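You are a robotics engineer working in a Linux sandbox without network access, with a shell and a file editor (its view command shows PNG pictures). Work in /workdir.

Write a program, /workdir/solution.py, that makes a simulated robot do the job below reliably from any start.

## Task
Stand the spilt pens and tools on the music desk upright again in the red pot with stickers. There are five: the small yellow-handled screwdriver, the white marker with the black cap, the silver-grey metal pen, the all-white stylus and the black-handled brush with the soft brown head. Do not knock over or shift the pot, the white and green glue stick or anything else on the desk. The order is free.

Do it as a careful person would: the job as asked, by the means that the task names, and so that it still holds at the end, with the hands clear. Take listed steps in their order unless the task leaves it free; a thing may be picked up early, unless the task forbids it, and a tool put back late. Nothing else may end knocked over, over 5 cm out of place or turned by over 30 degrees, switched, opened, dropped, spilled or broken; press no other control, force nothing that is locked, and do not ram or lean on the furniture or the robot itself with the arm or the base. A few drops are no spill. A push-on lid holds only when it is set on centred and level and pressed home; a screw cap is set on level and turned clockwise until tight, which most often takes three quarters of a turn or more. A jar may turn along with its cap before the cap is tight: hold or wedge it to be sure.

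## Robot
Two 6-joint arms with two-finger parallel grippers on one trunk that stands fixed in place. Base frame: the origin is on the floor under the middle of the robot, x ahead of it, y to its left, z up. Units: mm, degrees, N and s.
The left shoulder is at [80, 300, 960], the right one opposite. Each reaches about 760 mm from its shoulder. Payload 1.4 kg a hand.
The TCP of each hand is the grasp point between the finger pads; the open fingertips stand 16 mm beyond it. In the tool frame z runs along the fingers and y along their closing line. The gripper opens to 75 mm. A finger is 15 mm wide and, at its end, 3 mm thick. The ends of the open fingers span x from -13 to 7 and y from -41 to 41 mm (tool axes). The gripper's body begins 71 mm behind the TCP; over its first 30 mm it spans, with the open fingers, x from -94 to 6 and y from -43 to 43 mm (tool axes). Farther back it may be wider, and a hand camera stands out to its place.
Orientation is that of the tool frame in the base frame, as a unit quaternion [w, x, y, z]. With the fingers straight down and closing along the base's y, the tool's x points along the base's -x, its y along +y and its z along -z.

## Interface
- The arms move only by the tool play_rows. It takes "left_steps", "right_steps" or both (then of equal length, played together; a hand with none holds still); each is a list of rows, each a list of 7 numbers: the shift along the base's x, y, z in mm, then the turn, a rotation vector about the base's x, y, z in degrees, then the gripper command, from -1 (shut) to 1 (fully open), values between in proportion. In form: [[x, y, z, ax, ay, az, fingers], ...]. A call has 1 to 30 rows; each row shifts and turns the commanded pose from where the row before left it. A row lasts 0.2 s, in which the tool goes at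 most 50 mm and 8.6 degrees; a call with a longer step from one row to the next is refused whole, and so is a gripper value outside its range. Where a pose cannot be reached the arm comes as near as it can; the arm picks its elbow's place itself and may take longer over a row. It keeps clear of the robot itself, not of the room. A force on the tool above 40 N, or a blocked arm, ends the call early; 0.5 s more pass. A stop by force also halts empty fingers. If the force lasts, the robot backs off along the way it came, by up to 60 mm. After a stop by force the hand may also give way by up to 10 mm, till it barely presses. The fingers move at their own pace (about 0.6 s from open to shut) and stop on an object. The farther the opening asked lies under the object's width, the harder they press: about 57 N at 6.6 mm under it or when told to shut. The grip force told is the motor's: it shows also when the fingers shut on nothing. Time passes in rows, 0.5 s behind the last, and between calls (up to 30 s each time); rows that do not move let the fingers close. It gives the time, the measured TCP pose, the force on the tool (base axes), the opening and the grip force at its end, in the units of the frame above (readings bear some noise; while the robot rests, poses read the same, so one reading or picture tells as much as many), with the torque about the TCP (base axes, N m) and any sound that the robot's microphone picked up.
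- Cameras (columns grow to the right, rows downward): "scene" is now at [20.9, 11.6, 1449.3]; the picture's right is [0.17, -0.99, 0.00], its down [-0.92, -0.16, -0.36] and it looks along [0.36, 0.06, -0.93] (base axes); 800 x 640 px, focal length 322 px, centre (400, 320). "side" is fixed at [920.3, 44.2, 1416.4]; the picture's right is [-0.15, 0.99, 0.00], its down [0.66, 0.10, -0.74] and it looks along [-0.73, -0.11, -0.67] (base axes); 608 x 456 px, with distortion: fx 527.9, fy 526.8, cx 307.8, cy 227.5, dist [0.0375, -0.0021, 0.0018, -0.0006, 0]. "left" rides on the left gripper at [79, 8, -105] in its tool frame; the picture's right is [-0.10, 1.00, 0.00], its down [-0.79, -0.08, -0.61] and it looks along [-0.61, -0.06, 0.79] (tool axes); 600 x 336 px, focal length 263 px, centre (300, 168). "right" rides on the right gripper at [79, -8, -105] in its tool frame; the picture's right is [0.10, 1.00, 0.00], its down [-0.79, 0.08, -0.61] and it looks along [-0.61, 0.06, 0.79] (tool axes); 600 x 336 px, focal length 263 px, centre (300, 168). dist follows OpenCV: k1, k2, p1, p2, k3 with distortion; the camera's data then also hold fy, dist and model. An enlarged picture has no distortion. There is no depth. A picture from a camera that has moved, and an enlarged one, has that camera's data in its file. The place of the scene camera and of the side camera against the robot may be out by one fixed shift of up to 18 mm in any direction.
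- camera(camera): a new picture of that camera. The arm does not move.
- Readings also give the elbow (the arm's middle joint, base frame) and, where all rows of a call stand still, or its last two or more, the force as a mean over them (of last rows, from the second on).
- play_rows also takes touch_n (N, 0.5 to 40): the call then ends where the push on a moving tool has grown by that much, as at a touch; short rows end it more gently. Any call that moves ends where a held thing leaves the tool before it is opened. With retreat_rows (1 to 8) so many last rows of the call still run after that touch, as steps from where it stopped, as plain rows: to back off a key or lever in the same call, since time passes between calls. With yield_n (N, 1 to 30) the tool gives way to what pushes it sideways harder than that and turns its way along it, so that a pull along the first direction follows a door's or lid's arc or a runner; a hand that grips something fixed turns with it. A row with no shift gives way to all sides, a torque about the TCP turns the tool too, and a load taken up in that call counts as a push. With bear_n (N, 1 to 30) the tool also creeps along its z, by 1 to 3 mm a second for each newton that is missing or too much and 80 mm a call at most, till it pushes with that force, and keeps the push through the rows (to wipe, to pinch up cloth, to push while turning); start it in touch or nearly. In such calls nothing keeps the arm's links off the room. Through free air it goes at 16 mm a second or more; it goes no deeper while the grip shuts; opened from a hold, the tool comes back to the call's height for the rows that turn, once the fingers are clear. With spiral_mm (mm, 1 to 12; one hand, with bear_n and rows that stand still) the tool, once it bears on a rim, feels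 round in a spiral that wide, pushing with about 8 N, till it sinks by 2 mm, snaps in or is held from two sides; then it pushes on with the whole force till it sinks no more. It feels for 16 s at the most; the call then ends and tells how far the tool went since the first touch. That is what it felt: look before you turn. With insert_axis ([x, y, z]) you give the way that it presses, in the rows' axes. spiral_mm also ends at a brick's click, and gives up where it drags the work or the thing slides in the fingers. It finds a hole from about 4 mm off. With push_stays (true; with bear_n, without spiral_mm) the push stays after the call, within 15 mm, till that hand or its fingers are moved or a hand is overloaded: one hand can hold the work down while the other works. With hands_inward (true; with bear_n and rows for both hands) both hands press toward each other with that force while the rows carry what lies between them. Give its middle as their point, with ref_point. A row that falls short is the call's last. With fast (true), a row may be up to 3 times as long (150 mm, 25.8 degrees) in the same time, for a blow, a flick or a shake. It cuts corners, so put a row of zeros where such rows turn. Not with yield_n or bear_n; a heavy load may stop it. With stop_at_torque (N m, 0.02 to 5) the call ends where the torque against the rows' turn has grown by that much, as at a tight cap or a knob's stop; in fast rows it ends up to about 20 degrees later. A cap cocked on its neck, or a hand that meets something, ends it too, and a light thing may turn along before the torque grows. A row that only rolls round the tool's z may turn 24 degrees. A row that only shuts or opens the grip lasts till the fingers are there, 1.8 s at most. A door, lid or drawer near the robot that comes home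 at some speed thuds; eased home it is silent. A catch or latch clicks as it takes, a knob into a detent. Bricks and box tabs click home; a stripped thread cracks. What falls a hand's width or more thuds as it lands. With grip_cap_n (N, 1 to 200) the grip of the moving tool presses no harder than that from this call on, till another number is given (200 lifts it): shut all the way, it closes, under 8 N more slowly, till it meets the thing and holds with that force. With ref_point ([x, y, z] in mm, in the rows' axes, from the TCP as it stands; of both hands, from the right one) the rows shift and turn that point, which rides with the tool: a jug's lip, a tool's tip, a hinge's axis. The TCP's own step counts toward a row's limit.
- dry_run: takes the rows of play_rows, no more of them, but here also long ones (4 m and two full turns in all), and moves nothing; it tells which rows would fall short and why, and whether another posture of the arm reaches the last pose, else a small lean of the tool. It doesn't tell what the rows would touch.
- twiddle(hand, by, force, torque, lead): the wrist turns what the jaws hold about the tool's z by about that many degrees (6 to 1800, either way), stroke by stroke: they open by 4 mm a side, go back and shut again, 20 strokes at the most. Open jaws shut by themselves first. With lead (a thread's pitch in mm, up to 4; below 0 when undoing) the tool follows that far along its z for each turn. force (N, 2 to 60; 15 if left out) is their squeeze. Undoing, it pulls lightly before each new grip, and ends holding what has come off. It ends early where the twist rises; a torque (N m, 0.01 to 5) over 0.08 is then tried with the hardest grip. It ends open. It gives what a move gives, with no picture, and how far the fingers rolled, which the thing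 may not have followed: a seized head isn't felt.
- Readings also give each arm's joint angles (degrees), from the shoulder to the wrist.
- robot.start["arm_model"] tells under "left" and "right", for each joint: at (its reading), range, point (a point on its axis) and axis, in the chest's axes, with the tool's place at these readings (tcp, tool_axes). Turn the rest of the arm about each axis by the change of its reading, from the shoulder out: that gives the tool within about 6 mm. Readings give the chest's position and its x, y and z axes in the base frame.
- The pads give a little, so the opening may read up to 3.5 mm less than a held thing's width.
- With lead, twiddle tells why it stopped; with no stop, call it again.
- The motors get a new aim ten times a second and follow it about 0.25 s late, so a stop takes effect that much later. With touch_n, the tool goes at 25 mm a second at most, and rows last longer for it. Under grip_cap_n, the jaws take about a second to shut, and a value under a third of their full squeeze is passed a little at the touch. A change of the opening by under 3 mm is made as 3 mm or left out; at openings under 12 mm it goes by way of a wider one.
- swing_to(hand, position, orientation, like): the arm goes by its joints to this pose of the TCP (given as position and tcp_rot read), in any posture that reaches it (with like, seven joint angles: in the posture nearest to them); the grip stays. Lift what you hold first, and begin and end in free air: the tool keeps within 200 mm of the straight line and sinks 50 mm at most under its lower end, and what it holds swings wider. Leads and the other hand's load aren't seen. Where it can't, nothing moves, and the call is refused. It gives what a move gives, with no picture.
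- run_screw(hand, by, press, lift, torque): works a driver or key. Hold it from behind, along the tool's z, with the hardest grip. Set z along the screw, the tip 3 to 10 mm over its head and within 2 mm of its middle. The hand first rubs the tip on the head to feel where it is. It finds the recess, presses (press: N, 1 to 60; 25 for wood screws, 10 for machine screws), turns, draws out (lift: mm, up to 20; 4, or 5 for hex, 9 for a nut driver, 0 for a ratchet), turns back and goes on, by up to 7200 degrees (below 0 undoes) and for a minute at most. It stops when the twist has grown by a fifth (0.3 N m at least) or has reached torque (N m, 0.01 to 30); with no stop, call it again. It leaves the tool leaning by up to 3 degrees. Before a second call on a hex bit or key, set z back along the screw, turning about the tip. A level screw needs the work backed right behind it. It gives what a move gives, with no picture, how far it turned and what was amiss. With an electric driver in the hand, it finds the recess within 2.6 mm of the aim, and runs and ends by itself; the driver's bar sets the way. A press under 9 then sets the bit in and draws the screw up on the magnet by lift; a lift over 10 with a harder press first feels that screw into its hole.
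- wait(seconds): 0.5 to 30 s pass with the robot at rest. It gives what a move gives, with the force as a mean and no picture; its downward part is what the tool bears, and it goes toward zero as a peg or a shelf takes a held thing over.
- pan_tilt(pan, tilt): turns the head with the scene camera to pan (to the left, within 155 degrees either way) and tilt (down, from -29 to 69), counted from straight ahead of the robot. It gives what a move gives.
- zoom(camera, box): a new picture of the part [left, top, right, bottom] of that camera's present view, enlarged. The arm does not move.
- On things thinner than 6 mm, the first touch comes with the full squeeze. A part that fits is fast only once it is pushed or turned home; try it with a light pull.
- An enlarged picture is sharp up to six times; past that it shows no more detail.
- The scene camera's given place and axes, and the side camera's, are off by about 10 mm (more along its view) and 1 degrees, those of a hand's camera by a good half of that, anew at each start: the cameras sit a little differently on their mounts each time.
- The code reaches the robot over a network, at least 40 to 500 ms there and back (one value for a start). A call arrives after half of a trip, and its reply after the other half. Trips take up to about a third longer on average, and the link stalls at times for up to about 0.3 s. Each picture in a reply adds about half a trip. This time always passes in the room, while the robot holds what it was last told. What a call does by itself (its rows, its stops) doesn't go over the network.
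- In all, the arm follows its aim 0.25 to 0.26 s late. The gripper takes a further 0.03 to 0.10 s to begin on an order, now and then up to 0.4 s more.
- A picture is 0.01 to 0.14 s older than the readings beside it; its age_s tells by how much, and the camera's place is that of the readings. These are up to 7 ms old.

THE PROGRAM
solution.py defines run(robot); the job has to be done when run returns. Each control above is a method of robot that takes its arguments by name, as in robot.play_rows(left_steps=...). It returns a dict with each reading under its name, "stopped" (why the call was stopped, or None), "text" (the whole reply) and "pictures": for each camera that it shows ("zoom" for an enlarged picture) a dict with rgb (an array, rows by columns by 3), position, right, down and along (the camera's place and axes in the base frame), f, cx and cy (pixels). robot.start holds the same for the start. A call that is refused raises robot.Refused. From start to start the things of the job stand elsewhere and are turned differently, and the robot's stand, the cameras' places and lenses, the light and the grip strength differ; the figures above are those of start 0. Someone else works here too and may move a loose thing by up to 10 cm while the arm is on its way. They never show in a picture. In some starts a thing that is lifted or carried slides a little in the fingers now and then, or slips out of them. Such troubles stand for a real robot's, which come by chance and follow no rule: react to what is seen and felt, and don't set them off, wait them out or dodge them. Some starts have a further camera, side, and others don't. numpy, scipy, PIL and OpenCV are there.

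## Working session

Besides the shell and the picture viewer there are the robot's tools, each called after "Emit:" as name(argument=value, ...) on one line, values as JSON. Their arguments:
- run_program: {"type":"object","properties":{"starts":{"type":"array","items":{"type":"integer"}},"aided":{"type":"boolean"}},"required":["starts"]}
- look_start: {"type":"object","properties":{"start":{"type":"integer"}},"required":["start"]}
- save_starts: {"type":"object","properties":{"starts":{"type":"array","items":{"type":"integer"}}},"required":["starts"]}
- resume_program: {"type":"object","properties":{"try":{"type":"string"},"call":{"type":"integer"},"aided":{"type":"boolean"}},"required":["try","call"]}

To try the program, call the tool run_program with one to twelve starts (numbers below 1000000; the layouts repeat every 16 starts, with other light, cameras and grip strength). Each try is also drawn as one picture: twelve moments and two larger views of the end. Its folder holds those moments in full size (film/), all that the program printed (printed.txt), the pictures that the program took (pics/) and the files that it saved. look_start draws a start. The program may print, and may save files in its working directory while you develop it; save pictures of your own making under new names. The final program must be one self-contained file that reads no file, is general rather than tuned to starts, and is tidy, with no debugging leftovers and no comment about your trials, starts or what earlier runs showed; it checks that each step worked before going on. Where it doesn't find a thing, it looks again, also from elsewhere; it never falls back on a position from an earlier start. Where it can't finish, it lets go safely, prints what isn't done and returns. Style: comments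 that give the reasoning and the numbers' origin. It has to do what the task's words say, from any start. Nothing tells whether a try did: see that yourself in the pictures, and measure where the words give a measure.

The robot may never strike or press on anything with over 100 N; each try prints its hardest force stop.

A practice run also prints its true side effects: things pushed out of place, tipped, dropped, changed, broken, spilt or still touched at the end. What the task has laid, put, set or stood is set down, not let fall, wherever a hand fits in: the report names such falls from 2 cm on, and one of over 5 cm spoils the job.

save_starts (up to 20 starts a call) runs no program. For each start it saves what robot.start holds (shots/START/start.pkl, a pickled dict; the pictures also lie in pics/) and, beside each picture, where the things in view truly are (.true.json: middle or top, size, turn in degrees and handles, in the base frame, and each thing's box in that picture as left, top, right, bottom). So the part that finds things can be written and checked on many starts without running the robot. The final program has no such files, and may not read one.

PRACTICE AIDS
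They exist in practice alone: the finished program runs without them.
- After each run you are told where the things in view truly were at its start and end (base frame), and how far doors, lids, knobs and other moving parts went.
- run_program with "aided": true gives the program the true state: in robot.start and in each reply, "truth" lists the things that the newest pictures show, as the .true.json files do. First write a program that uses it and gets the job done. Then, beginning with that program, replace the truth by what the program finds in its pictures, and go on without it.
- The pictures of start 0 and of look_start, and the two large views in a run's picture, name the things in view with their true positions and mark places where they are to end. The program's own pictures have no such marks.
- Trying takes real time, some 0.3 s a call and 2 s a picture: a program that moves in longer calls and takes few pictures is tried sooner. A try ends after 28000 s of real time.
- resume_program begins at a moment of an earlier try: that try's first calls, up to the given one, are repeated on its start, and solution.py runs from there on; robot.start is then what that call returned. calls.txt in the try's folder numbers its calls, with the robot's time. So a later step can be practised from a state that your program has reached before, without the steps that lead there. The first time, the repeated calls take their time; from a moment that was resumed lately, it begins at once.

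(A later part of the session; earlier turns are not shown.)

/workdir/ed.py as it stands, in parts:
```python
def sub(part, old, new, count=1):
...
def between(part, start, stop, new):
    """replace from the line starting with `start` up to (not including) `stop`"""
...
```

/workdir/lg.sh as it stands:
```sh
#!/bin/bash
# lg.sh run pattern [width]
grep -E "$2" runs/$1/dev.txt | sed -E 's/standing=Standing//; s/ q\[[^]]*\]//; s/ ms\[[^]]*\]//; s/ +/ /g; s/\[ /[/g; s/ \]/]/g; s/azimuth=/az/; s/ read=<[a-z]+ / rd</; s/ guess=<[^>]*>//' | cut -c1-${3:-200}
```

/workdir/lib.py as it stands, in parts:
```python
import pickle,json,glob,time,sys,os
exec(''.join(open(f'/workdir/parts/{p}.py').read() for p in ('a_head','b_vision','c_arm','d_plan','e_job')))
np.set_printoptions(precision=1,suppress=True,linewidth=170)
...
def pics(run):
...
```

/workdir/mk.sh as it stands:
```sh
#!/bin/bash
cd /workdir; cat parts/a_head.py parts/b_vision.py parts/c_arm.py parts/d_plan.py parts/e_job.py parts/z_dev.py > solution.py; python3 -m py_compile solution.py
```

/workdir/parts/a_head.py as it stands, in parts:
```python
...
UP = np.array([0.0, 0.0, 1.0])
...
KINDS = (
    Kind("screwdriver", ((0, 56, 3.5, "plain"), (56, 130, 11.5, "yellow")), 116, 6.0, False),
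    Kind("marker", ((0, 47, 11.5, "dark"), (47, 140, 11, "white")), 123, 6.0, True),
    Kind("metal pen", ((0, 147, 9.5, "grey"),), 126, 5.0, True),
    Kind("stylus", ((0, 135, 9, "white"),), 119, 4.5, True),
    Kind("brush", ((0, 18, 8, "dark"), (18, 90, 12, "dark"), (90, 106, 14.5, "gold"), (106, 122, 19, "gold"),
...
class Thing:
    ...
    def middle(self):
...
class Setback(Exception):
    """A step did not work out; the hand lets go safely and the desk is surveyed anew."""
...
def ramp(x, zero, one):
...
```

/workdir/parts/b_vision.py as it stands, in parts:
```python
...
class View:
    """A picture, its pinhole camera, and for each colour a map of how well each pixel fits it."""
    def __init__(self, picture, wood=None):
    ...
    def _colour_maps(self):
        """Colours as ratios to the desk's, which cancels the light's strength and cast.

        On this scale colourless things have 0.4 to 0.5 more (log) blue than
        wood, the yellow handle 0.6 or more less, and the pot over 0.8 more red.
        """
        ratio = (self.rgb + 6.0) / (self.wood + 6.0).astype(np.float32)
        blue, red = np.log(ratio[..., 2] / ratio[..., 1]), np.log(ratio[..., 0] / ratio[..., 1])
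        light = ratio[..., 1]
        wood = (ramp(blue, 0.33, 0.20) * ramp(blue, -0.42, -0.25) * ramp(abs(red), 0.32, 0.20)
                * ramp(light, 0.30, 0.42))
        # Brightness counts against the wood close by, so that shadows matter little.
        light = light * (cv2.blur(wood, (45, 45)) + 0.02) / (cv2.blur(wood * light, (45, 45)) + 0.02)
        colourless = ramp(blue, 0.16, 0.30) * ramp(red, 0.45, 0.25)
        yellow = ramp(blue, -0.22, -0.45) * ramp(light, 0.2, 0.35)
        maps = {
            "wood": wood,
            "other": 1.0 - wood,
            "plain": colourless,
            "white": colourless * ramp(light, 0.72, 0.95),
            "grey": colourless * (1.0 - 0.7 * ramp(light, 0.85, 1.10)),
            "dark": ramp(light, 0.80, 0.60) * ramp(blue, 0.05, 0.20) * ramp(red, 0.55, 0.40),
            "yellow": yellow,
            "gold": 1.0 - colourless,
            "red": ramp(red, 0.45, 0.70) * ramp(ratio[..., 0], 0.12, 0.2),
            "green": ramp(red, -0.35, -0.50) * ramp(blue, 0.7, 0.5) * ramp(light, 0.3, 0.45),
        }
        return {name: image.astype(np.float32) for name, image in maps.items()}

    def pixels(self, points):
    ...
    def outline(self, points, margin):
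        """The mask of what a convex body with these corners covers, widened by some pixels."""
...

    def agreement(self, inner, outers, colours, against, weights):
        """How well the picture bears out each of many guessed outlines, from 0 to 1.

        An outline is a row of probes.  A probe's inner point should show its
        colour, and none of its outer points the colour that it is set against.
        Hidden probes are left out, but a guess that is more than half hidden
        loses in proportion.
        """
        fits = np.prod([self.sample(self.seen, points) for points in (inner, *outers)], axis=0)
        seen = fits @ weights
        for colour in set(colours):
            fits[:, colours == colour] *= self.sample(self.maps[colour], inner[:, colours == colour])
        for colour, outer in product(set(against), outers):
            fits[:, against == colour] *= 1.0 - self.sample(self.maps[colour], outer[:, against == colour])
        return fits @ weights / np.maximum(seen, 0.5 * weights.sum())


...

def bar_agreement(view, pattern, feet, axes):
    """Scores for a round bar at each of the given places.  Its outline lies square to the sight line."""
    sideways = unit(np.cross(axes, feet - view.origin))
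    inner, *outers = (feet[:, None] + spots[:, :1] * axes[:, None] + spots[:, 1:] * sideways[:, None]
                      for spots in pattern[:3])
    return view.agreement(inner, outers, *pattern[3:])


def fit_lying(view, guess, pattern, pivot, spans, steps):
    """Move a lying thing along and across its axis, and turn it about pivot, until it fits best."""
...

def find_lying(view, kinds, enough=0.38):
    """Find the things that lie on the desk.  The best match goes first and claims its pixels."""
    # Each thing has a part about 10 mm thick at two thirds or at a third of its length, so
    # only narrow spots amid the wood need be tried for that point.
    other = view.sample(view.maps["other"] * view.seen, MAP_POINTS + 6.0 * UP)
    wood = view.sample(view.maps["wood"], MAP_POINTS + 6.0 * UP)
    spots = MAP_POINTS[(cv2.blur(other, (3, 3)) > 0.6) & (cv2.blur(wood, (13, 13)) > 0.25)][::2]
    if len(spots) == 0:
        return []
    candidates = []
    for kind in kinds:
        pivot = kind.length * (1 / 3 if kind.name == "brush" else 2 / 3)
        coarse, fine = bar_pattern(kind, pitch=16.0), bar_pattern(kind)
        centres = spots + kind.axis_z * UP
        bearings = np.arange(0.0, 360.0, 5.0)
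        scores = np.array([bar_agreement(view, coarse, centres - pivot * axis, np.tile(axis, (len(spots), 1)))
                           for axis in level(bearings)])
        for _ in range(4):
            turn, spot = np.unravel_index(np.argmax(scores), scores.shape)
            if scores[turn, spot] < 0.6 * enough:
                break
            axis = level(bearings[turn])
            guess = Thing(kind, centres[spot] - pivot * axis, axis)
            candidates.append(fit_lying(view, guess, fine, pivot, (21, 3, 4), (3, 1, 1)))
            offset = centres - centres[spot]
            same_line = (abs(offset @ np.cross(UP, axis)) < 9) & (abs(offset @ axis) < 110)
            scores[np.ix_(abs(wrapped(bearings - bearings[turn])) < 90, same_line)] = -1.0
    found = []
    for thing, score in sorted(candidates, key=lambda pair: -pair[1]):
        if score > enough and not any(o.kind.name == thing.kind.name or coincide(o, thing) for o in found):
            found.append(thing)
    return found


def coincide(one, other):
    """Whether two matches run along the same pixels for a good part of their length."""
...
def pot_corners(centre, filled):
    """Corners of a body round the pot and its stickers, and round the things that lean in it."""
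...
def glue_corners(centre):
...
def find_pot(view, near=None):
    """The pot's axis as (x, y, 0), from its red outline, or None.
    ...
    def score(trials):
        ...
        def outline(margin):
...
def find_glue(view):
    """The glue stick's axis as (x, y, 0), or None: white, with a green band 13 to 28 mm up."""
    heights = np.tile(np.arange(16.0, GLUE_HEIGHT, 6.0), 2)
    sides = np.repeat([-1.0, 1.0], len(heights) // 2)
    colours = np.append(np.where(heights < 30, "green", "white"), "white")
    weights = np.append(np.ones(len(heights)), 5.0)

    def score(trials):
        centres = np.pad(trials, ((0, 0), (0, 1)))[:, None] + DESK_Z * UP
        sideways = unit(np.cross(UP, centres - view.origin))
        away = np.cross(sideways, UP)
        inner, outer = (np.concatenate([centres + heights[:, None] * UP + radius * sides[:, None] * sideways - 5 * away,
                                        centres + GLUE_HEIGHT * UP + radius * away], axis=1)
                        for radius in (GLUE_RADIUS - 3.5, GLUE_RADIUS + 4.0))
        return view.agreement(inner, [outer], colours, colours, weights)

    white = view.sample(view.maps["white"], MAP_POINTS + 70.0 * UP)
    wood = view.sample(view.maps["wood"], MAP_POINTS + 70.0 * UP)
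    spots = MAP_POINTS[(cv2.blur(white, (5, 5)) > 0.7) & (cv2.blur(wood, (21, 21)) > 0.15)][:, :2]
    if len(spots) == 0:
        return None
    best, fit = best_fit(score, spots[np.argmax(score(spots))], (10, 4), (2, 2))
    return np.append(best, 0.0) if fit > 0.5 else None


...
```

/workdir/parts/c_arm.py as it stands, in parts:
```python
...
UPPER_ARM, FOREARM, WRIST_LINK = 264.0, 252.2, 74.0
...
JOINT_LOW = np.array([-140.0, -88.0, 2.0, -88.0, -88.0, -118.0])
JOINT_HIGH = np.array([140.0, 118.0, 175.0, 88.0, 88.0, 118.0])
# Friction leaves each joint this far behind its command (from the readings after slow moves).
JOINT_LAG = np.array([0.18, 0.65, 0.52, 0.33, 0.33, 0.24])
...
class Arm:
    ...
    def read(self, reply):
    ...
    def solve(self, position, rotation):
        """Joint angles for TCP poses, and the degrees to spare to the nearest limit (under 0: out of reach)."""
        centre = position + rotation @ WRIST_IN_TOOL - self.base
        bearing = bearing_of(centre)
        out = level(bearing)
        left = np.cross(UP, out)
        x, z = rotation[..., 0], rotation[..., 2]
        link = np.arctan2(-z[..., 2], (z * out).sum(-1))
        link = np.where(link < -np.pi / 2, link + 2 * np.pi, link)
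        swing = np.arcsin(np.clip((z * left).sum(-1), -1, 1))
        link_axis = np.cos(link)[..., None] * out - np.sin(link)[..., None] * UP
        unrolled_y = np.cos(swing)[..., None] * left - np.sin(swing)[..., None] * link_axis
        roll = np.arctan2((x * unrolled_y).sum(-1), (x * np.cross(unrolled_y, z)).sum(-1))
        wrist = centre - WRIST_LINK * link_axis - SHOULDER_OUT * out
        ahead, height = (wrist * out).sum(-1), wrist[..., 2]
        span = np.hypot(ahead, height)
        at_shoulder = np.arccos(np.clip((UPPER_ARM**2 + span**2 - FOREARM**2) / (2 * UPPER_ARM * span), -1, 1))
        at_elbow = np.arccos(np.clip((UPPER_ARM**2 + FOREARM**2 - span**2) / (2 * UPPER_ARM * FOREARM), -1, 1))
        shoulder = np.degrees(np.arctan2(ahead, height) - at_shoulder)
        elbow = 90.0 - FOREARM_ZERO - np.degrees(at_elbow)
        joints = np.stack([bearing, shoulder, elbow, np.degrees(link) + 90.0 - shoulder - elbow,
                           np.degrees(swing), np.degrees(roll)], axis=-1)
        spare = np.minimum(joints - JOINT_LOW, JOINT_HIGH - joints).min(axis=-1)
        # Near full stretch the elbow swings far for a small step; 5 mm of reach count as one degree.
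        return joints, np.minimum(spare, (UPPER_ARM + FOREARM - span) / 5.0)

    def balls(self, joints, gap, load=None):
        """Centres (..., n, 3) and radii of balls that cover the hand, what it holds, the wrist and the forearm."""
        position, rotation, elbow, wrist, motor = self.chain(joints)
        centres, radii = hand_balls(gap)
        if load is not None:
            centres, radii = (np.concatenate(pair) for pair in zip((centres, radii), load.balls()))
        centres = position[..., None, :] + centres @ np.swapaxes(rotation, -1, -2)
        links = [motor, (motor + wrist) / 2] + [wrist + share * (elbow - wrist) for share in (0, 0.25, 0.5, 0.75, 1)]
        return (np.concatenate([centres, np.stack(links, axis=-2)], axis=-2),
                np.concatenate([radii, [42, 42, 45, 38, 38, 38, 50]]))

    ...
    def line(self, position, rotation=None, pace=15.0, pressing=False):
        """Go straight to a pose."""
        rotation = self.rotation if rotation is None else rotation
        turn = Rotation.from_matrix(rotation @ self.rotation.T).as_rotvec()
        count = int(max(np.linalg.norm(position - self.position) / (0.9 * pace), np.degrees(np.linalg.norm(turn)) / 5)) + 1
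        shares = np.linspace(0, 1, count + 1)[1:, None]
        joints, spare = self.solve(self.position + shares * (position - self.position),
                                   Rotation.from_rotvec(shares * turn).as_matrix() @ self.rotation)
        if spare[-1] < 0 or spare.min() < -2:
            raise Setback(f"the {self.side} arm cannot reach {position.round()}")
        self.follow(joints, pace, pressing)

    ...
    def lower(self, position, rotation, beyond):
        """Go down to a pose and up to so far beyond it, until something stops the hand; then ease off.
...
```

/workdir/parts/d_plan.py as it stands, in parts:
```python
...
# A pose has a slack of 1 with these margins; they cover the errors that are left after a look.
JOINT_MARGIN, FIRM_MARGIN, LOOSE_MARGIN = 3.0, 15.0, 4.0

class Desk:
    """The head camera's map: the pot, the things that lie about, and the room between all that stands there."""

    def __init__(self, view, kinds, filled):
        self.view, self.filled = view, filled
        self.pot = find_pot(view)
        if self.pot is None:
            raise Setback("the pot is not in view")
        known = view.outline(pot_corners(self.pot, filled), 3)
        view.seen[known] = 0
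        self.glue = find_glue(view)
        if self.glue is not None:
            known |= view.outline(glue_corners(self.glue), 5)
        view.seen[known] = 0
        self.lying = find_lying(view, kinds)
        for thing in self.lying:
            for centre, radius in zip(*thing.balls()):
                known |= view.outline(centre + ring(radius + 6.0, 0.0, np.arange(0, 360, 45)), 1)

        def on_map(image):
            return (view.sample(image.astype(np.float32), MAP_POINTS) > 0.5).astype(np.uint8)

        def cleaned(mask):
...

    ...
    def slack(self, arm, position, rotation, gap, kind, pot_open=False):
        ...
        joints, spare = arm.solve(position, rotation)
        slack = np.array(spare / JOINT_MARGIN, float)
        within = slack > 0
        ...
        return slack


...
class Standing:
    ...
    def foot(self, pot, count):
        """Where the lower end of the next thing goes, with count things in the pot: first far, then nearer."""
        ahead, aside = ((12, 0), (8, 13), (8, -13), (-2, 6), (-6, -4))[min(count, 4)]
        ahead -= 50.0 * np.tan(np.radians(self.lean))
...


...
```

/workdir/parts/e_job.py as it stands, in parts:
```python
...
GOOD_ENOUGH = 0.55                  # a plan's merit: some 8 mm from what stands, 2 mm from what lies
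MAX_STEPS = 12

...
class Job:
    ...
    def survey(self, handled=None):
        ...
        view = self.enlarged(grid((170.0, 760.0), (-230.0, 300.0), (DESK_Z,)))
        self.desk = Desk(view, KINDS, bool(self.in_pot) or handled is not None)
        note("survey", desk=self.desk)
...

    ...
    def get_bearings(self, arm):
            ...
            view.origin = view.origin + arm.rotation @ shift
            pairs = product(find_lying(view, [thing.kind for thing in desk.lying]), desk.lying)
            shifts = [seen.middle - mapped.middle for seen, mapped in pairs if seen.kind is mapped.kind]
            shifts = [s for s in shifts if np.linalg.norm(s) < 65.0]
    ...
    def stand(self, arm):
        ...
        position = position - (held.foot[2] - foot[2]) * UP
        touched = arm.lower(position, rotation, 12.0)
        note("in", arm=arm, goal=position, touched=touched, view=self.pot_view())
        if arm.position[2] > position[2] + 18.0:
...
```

View /workdir/v.png

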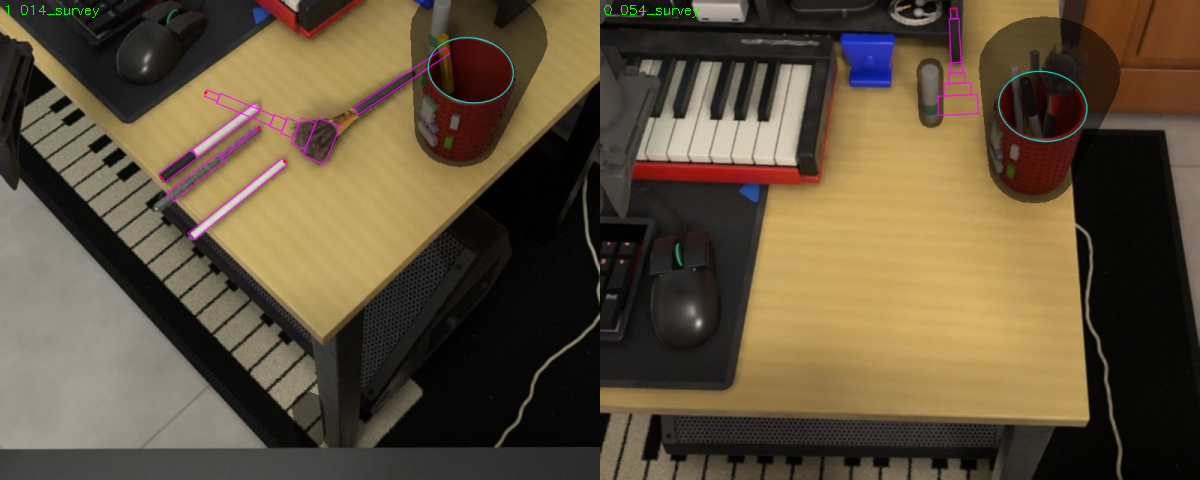

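```bash
cd /workdir; python3 - <<'EOF'
from ed import *
sub('b_vision','''        Hidden probes are left out, but a guess that is more than half hidden
        loses in proportion.''','''        Hidden probes are left out, but a guess loses in proportion where less
        than the share least_seen of it shows.''')
sub('b_vision','def agreement(self, inner, outers, colours, against, weights):','def agreement(self, inner, outers, colours, against, weights, least_seen=0.5):')
sub('b_vision','np.maximum(seen, 0.5 * weights.sum())','np.maximum(seen, least_seen * weights.sum())')
sub('b_vision','def bar_agreement(view, pattern, feet, axes):','def bar_agreement(view, pattern, feet, axes, least_seen=0.5):')
sub('b_vision','view.agreement(inner, outers, *pattern[3:])','view.agreement(inner, outers, *pattern[3:], least_seen)')
sub('b_vision','def find_lying(view, kinds, enough=0.38):\n    """Find the things that lie on the desk.  The best match goes first and claims its pixels."""',
'def find_lying(view, kinds, enough=0.5):\n    """The things that lie on the desk, each with its score.  The best match goes first and claims its pixels."""')
sub('b_vision','np.tile(axis, (len(spots), 1)))','np.tile(axis, (len(spots), 1)), 0.8)')
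sub('b_vision','''            candidates.append(fit_lying(view, guess, fine, pivot, (21, 3, 4), (3, 1, 1)))
''','''            thing = fit_lying(view, guess, fine, pivot, (21, 3, 4), (3, 1, 1))[0]
            candidates.append((thing, bar_agreement(view, fine, thing.foot[None], thing.axis[None], 0.9)[0]))
''')
sub('b_vision','''coincide(o, thing) for o in found):
            found.append(thing)''','''coincide(o, thing) for o, _ in found):
            found.append((thing, score))''')
sub('b_vision','"red": ramp(red, 0.45, 0.70) * ramp(ratio[..., 0], 0.12, 0.2),','"red": ramp(red, 0.45, 0.70) * ramp(blue, -0.05, 0.15) * ramp(ratio[..., 0], 0.12, 0.2),')
sub('b_vision','weights = np.append(np.ones(len(heights)), 5.0)','weights = np.append(np.where(heights < 30, 3.0, 1.0), 5.0)')
sub('b_vision','''    return np.append(best, 0.0) if fit > 0.5 else None''','''    note("glue", best=best, fit=fit)
    return np.append(best, 0.0) if fit > 0.6 else None''')
between('d_plan','    def __init__(self, view, kinds, filled):','        for thing in self.lying:\n            for centre','''    def __init__(self, view, in_pot, filled, earlier=None):
        self.view, self.filled = view, filled
        self.pot = find_pot(view)
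        if self.pot is None:
            raise Setback("the pot is not in view")
        known = view.outline(pot_corners(self.pot, filled), 3)
        view.seen[known] = 0
        self.glue = find_glue(view)
        if self.glue is None and earlier is not None:
            self.glue = earlier.glue        # the things in the pot may have come to hide it
        if self.glue is not None:
            known |= view.outline(glue_corners(self.glue), 5)
        view.seen[known] = 0
        # It takes better evidence to believe that a thing has left the pot.
        self.lying = [thing for thing, score in find_lying(view, KINDS) if thing.kind.name not in in_pot or score > 0.7]
''')
sub('e_job','Desk(view, KINDS, bool(self.in_pot) or handled is not None)','Desk(view, self.in_pot, bool(self.in_pot) or handled is not None, self.desk)')
sub('e_job','for seen, mapped in pairs if','for (seen, _), mapped in pairs if')
sub('e_job','find_lying(view, [thing.kind for thing in desk.lying])','find_lying(view, [thing.kind for thing in desk.lying], 0.4)')
# joint margins
sub('c_arm','# Friction leaves','''# What a plan keeps in hand at each joint, and of the reach, for the corrections that the cameras call for.
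JOINT_MARGIN, REACH_MARGIN = np.array([3.0, 3.0, 3.0, 4.0, 4.0, 8.0]), 15.0
# Friction leaves''')
sub('c_arm','and the degrees to spare to the nearest limit (under 0: out of reach)','and how many margins are left to the nearest limit (under 0: out of reach)')
between('c_arm','        spare = np.minimum(joints - JOINT_LOW','    def balls','''        spare = (np.minimum(joints - JOINT_LOW, JOINT_HIGH - joints) / JOINT_MARGIN).min(axis=-1)
        return joints, np.minimum(spare, (UPPER_ARM + FOREARM - span) / REACH_MARGIN)

''')
sub('c_arm','spare.min() < -2','spare.min() < -0.5')
sub('d_plan','JOINT_MARGIN, FIRM_MARGIN, LOOSE_MARGIN = 3.0, 15.0, 4.0','FIRM_MARGIN, LOOSE_MARGIN = 15.0, 4.0')
sub('d_plan','np.array(spare / JOINT_MARGIN, float)','np.array(spare, float)')
sub('d_plan','((12, 0), (8, 13), (8, -13), (-2, 6), (-6, -4))','((0, 0), (0, 8), (0, -8), (-5, 4), (-8, -4))')
sub('e_job','''        touched = arm.lower(position, rotation, 12.0)
''','''        arm.line(position + 55.0 * UP, rotation, pace=10.0)
        picture = self.robot.camera(camera=arm.side)["pictures"][arm.side]
        note("half", arm=arm, view=View(picture, desk.view.wood), pot=desk.pot + arm.map_shift)
        touched = arm.lower(position, rotation, 12.0)
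''')
sub('e_job','MAX_STEPS = 12','MAX_STEPS = 3')
EOF
./mk.sh; cat > t11.py <<'EOF'
exec(open('/workdir/lib.py').read())
np.set_printoptions(precision=0)
def note(t,**k):
    if t=='glue': print(' glue',k['best'],round(k['fit'],2),end='')
for r in sys.argv[1:]:
    P=[p for p in pics(r) if p['cam']=='scene' and 600<p['pic']['f']<1300]
    for i,p in enumerate(P[:6:2]):
        v=View(p['pic']); pot=find_pot(v); v.seen[v.outline(pot_corners(pot,i>0),3)]=0; find_glue(v)
        print('',r,p['n'],pot[:2],' '.join(f"{t.kind.name[:3]}{t.middle[:2]}{s:.2f}" for t,s in find_lying(v,KINDS,0.35)))
EOF
python3 t11.py 010_start0 010_start1 010_start3
```

```text
 glue [573.  13.] 0.91 010_start0 3 [ 505. -101.] mar[301. 110.]1.00 bru[465.  54.]0.96 sty[273.  34.]0.91 scr[271. -87.]0.85 met[277.  87.]0.75
 glue [573.  13.] 0.91 010_start0 71 [ 505. -101.] mar[301. 110.]1.00 bru[465.  54.]0.95 met[277.  87.]0.75
 glue [573.  13.] 0.9 010_start0 118 [ 505. -100.] mar[301. 110.]1.00 bru[465.  54.]0.95
 glue [ 676. -119.] 0.99 010_start1 3 [ 554. -134.] mar[535. 148.]0.99 bru[577. -22.]0.94 sty[461. 112.]0.92 scr[376.  20.]0.85 met[503. 147.]0.81
 glue [212.  28.] 0.42 010_start1 52 [ 554. -134.] mar[535. 149.]0.99 bru[577. -21.]0.96 sty[462. 112.]0.92 met[503. 146.]0.81
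 glue [212.  27.] 0.41 010_start1 96 [ 554. -135.] mar[535. 148.]0.99 bru[577. -21.]0.95 met[503. 147.]0.80
 glue [550. -35.] 0.9 010_start3 3 [ 377. -118.] mar[264.  56.]0.98 sty[239. -22.]0.93 bru[488.  26.]0.92 scr[ 238. -147.]0.84 met[241.  31.]0.76
 glue [550. -35.] 0.9 010_start3 68 [ 409. -108.] mar[263.  61.]0.99 sty[239. -22.]0.93 bru[487.  25.]0.90 scr[ 238. -147.]0.86
 glue [548. -37.] 0.98 010_start3 125 [430. -97.] bru[487.  26.]0.92 scr[ 238. -147.]0.86
```

Emit:
run_program(starts=[3], aided=true)

```text
start 3: the program ran to its end; ended at 192 s after 99 calls; force stops 0; side effects: none; picture: runs/011_start3/film.png
truly, at the start (base frame, mm): make-up brush middle [491.0, 29.0, 766.0], turned -169.0 degrees; pen pot middle [381.0, -112.0, 805.0], turned 158.0 degrees; small screwdriver middle [245.0, -140.0, 756.0], turned -90.0 degrees; fine marker middle [270.0, 60.0, 756.0], turned -90.0 degrees; steel pen middle [247.0, 35.0, 755.0], turned -90.0 degrees; stylus middle [243.0, -17.0, 754.0], turned -90.0 degrees; keypad slash key middle [352.0, 311.0, 777.0], slid to -0.0 (shut 0.0, open 4.0); keypad star key middle [352.0, 293.0, 777.0], slid to -0.0 (shut 0.0, open 4.0); keypad number-lock key middle [352.0, 330.0, 777.0], slid to -0.0 (shut 0.0, open 4.0); keypad minus key middle [352.0, 274.0, 777.0], slid to -0.0 (shut 0.0, open 4.0); pause key middle [379.0, 354.0, 777.0], slid to -0.0 (shut 0.0, open 4.0); keypad eight key middle [333.0, 312.0, 777.0], slid to -0.0 (shut 0.0, open 4.0); keypad nine key middle [333.0, 293.0, 777.0], slid to -0.0 (shut 0.0, open 4.0); page-up key middle [352.0, 354.0, 777.0], slid to -0.0 (shut 0.0, open 4.0); keypad seven key middle [333.0, 331.0, 777.0], slid to -0.0 (shut 0.0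, open 4.0); scroll key middle [379.0, 373.0, 777.0], slid to -0.0 (shut 0.0, open 4.0)
truly, at the end (base frame, mm): make-up brush middle [491.0, 29.0, 766.0], turned -169.0 degrees; pen pot middle [392.0, -107.0, 805.0], turned 161.0 degrees; small screwdriver middle [245.0, -140.0, 756.0], turned -90.0 degrees; fine marker middle [382.0, -89.0, 821.0], turned -17.0 degrees; steel pen middle [390.0, -97.0, 819.0], turned -33.0 degrees; stylus middle [409.0, -92.0, 817.0], turned -8.0 degrees; keypad slash key middle [352.0, 311.0, 777.0], slid to -0.0 (shut 0.0, open 4.0); keypad star key middle [352.0, 293.0, 777.0], slid to -0.0 (shut 0.0, open 4.0); keypad number-lock key middle [352.0, 330.0, 777.0], slid to -0.0 (shut 0.0, open 4.0); keypad minus key middle [352.0, 274.0, 777.0], slid to -0.0 (shut 0.0, open 4.0); pause key middle [379.0, 354.0, 777.0], slid to -0.0 (shut 0.0, open 4.0); keypad eight key middle [333.0, 312.0, 777.0], slid to -0.0 (shut 0.0, open 4.0); keypad nine key middle [333.0, 293.0, 777.0], slid to -0.0 (shut 0.0, open 4.0); page-up key middle [352.0, 354.0, 777.0], slid to -0.0 (shut 0.0, open 4.0); keypad seven key middle [333.0, 331.0, 777.0], slid to -0.0 (shut 0.0, open 4.0); scroll key middle [379.0, 373.0, 777.0], slid to -0.0 (shut 0.0, open 4.0)
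truly, parts that move: keypad slash key slides from 0 (shut) to 4 (open) mm: -0 at the start, -0 to -0 on the way, -0 at the end; keypad star key slides from 0 (shut) to 4 (open) mm: -0 at the start, -0 to -0 on the way, -0 at the end; keypad number-lock key slides from 0 (shut) to 4 (open) mm: -0 at the start, -0 to -0 on the way, -0 at the end; keypad minus key slides from 0 (shut) to 4 (open) mm: -0 at the start, -0 to -0 on the way, -0 at the end; pause key slides from 0 (shut) to 4 (open) mm: -0 at the start, -0 to -0 on the way, -0 at the end; keypad eight key slides from 0 (shut) to 4 (open) mm: -0 at the start, -0 to -0 on the way, -0 at the end; keypad nine key slides from 0 (shut) to 4 (open) mm: -0 at the start, -0 to -0 on the way, -0 at the end; page-up key slides from 0 (shut) to 4 (open) mm: -0 at the start, -0 to -0 on the way, -0 at the end
in the pot: 3
```

```bash
cd /workdir; ./lg.sh 011_start3 "survey|over|half| in d|!!|TRUE|gripped" 215 | sed 's/pot=\[[^]]*\] //' | head -40; python3 mont.py 011_start3 half -w 600
```

```text
#3 t2 survey d001 desk=pot[376.7 -118.1] glue[549.9 -35.2 0.] marke[264. 56.]b-1(0.98) stylu[239. -22.]b180(0.93) brush[488. 26.]b-170(0.92) screw[238. -147.]b-0(0.84) metal[241. 31.]b180(0.76)
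#10 t29 hover d003 arm=r p[316.8 86.9 837.6] gap23.0 thing=<marke foot[193.9 69.3 756.] b3.1 z0.00> score=1.00
#21 t42 gripped arm=r p[317.9 74.9 774.9] gap9.2 desk_z=8.48
 TRUE ['fine mar c[373.0, -104.0, 939.0] tilt167 yaw-24.0 foot869.0']
#24 t50 over d007 arm=r p[371.6 -108.4 1013.7] gap9.2 thing=<marke foot[343.3 -116.6 885.6] b58.7 z0.99> score=0.94 (az60, lean=8.0, drop=0.0) rd<foot[366.4 -116.6 885.2] b58.6 z0.99>
 TRUE ['fine mar c[404.0, -112.0, 936.0] tilt167 yaw-24.0 foot866.0']
#26 t52 over d008 arm=r p[402.7 -117.9 1010.2] gap9.2 thing=<marke foot[374.8 -124.3 881.7] b58.7 z0.99> score=0.94 (az60, lean=8.0, drop=0.0) rd<foot[398. -125.4 881.6] b58.7 z0.99>
 TRUE ['fine mar c[403.0, -112.0, 862.0] tilt167 yaw-24.0 foot792.0']
#28 t57 half d009 arm=r p[402. -117.3 935.2] gap9.2 pot=[376.2 -97.9 0.]
 TRUE ['fine mar c[408.0, -109.0, 824.0] tilt168 yaw-23.0 foot754.0']
#31 t61 in d010 arm=r p[405.2 -114.1 896.1] gap9.2 goal=[403.8 -118.5 882.5] touched=True
 TRUE ['fine mar c[373.0, -98.0, 820.0] tilt156 yaw-29.0 foot754.0']
#36 t72 survey d011 desk=pot[380. -115.9] glue[549.9 -35.3 0.] stylu[239. -22.]b-0(0.93) brush[488. 26.]b-170(0.91) screw[238. -147.]b-1(0.86) metal[241. 31.]b1(0.78)
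#40 t86 hover d013 arm=r p[295.3 52.7 834.6] gap29.2 thing=<metal foot[162.8 44.8 755.] b3.4 z0.00> score=0.91
#51 t99 gripped arm=r p[293.8 51. 771.5] gap8.3 desk_z=5.78
 TRUE ['steel pe c[365.0, -94.0, 946.0] tilt168 yaw-28.0 foot873.0']
#54 t107 over d017 arm=r p[361.9 -95.5 1021.5] gap8.3 thing=<metal foot[333.7 -103.5 890.] b49.4 z0.99> score=0.95 (az50, lean=8.0, drop=0.0) rd<foot[356.9 -101.2 889.7] b49.4 z0.99>
 TRUE ['steel pe c[401.0, -105.0, 944.0] tilt167 yaw-28.0 foot871.0']
#56 t110 over d018 arm=r p[399.1 -108.7 1019.2] gap8.3 thing=<metal foot[370.4 -115.8 887.3] b50.4 z0.99> score=0.94 (az50, lean=8.0, drop=0.0) rd<foot[394.2 -114.7 887.4] b50.4 z0.99>
 TRUE ['fine mar c[373.0, -96.0, 821.0] tilt157 yaw-27.0 foot753.0', 'steel pe c[400.0, -108.0, 865.0] tilt167 yaw-28.0 foot792.0']
#58 t114 half d019 arm=r p[398.5 -110.6 938.6] gap8.3 pot=[375.1 -94.7 0.]
 TRUE ['fine mar c[380.0, -89.0, 821.0] tilt157 yaw-17.0 foot754.0', 'steel pe c[407.0, -105.0, 828.0] tilt169 yaw-28.0 foot754.0']
#61 t118 in d020 arm=r p[402. -106.6 901.] gap8.3 goal=[400. -109.8 885.9] touched=True
 TRUE ['steel pe c[412.0, -100.0, 825.0] tilt162 yaw-28.0 foot753.0']
#66 t128 survey d021 desk=pot[385.4 -113.5] glue[549.8 -35.2 0.] stylu[239. -22.]b-0(0.93) brush[487. 26.]b-170(0.90) screw[238. -147.]b-0(0.86)
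#70 t141 hover d023 arm=r p[282. -1.4 837.3] gap29.3 thing=<stylu foot[165.1 -8. 754.5] b3.4 z0.00> score=1.00
#81 t153 gripped arm=r p[286.6 -1. 771.2] gap7.0 desk_z=5.70
 TRUE ['stylus c[385.0, -99.0, 940.0] tilt167 yaw-7.0 foot873.0']
#84 t162 over d027 arm=r p[380.8 -106.1 1009.5] gap7.0 thing=<stylu foot[357.9 -109.4 887.2] b55.2 z0.99> score=0.93 (az60, lean=8.0, drop=8.0) rd<foot[376.4 -110.4 887.2] b55.3 z0.99>
 TRUE ['stylus c[415.0, -111.0, 939.0] tilt167 yaw-7.0 foot872.0']
#86 t165 over d028 arm=r p[411.2 -119. 1007.8] gap7.0 thing=<stylu foot[388.5 -122.2 885.6] b56.9 z0.99> score=0.94 (az60, lean=8.0, drop=8.0) rd<foot[407.1 -123.7 885.5] b56.9 z0.99>
 TRUE ['stylus c[413.0, -113.0, 870.0] tilt167 yaw-7.0 foot803.0']
#88 t169 half d029 arm=r p[409.7 -121.1 938.] gap7.0 pot=[378.7 -91.8 0.]
 TRUE ['fine mar c[382.0, -89.0, 821.0] tilt157 yaw-17.0 foot754.0', 'steel pe c[415.0, -99.0, 825.0] tilt161 yaw-27.0 foot753.0', 'stylus c[421.0, -111.0, 821.0] tilt169 yaw-7.0 foot754.0']
#93 t175 in d030 arm=r p[413.7 -118.2 888.3] gap7.0 goal=[411.9 -120.3 884.2] touched=True
 TRUE ['steel pe c[390.0, -97.0, 819.0] tilt148 yaw-33.0 foot753.0', 'stylus c[409.0, -92.0, 817.0] tilt158 yaw-8.0 foot752.0']
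#98 t186 survey d031 desk=pot[388.2 -113.7] glue[549.8 -35.3 0.] brush[488. 26.]b-170(0.91) screw[238. -147.]b0(0.84)
```

View /workdir/v.png

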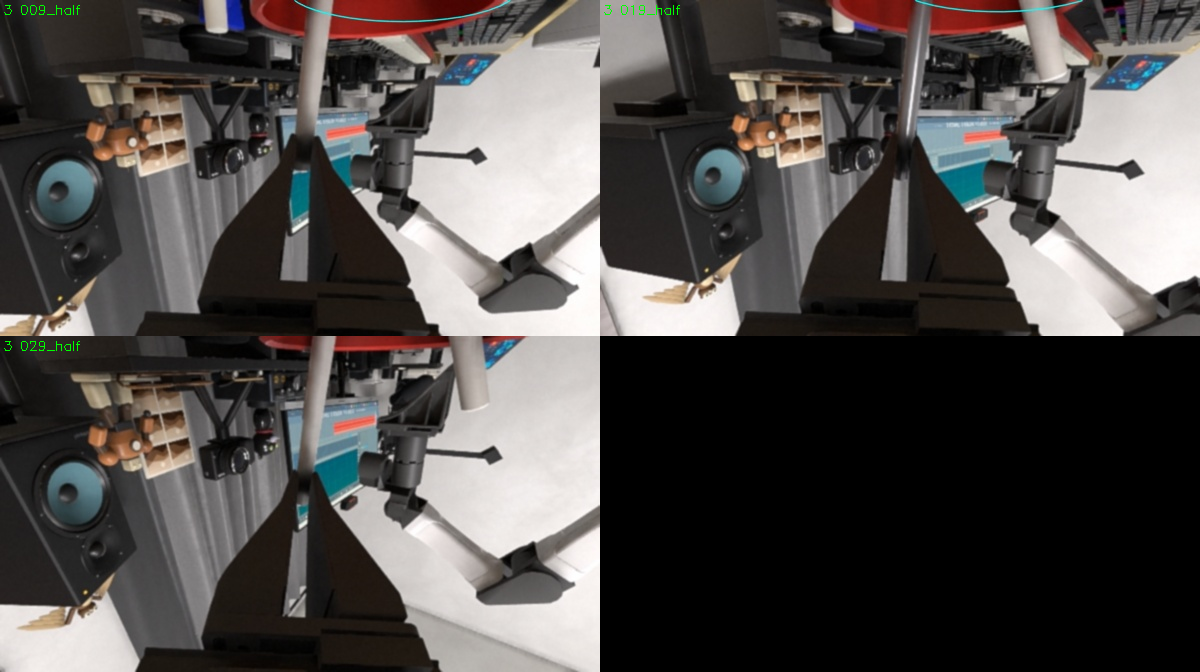

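```bash
cd /workdir; grep held runs/011_start3/dev.txt; python3 mont.py 011_start3 8 18 28 -w 400 -n 3 -c 200,100,600,600
```

```text
#24 t50 held  best=[-22.4  22.2   1.1] fit=0.94
#26 t52 held  best=[-23.5  21.5   0.1] fit=0.94
#54 t107 held  best=[-26.8  20.5   0.9] fit=0.95
#56 t110 held  best=[-29.3  19.3  -0.5] fit=0.94
#84 t162 held  best=[-25.5  22.2  -0.2] fit=0.93
#86 t165 held  best=[-25.2  23.5   0.2] fit=0.94
```

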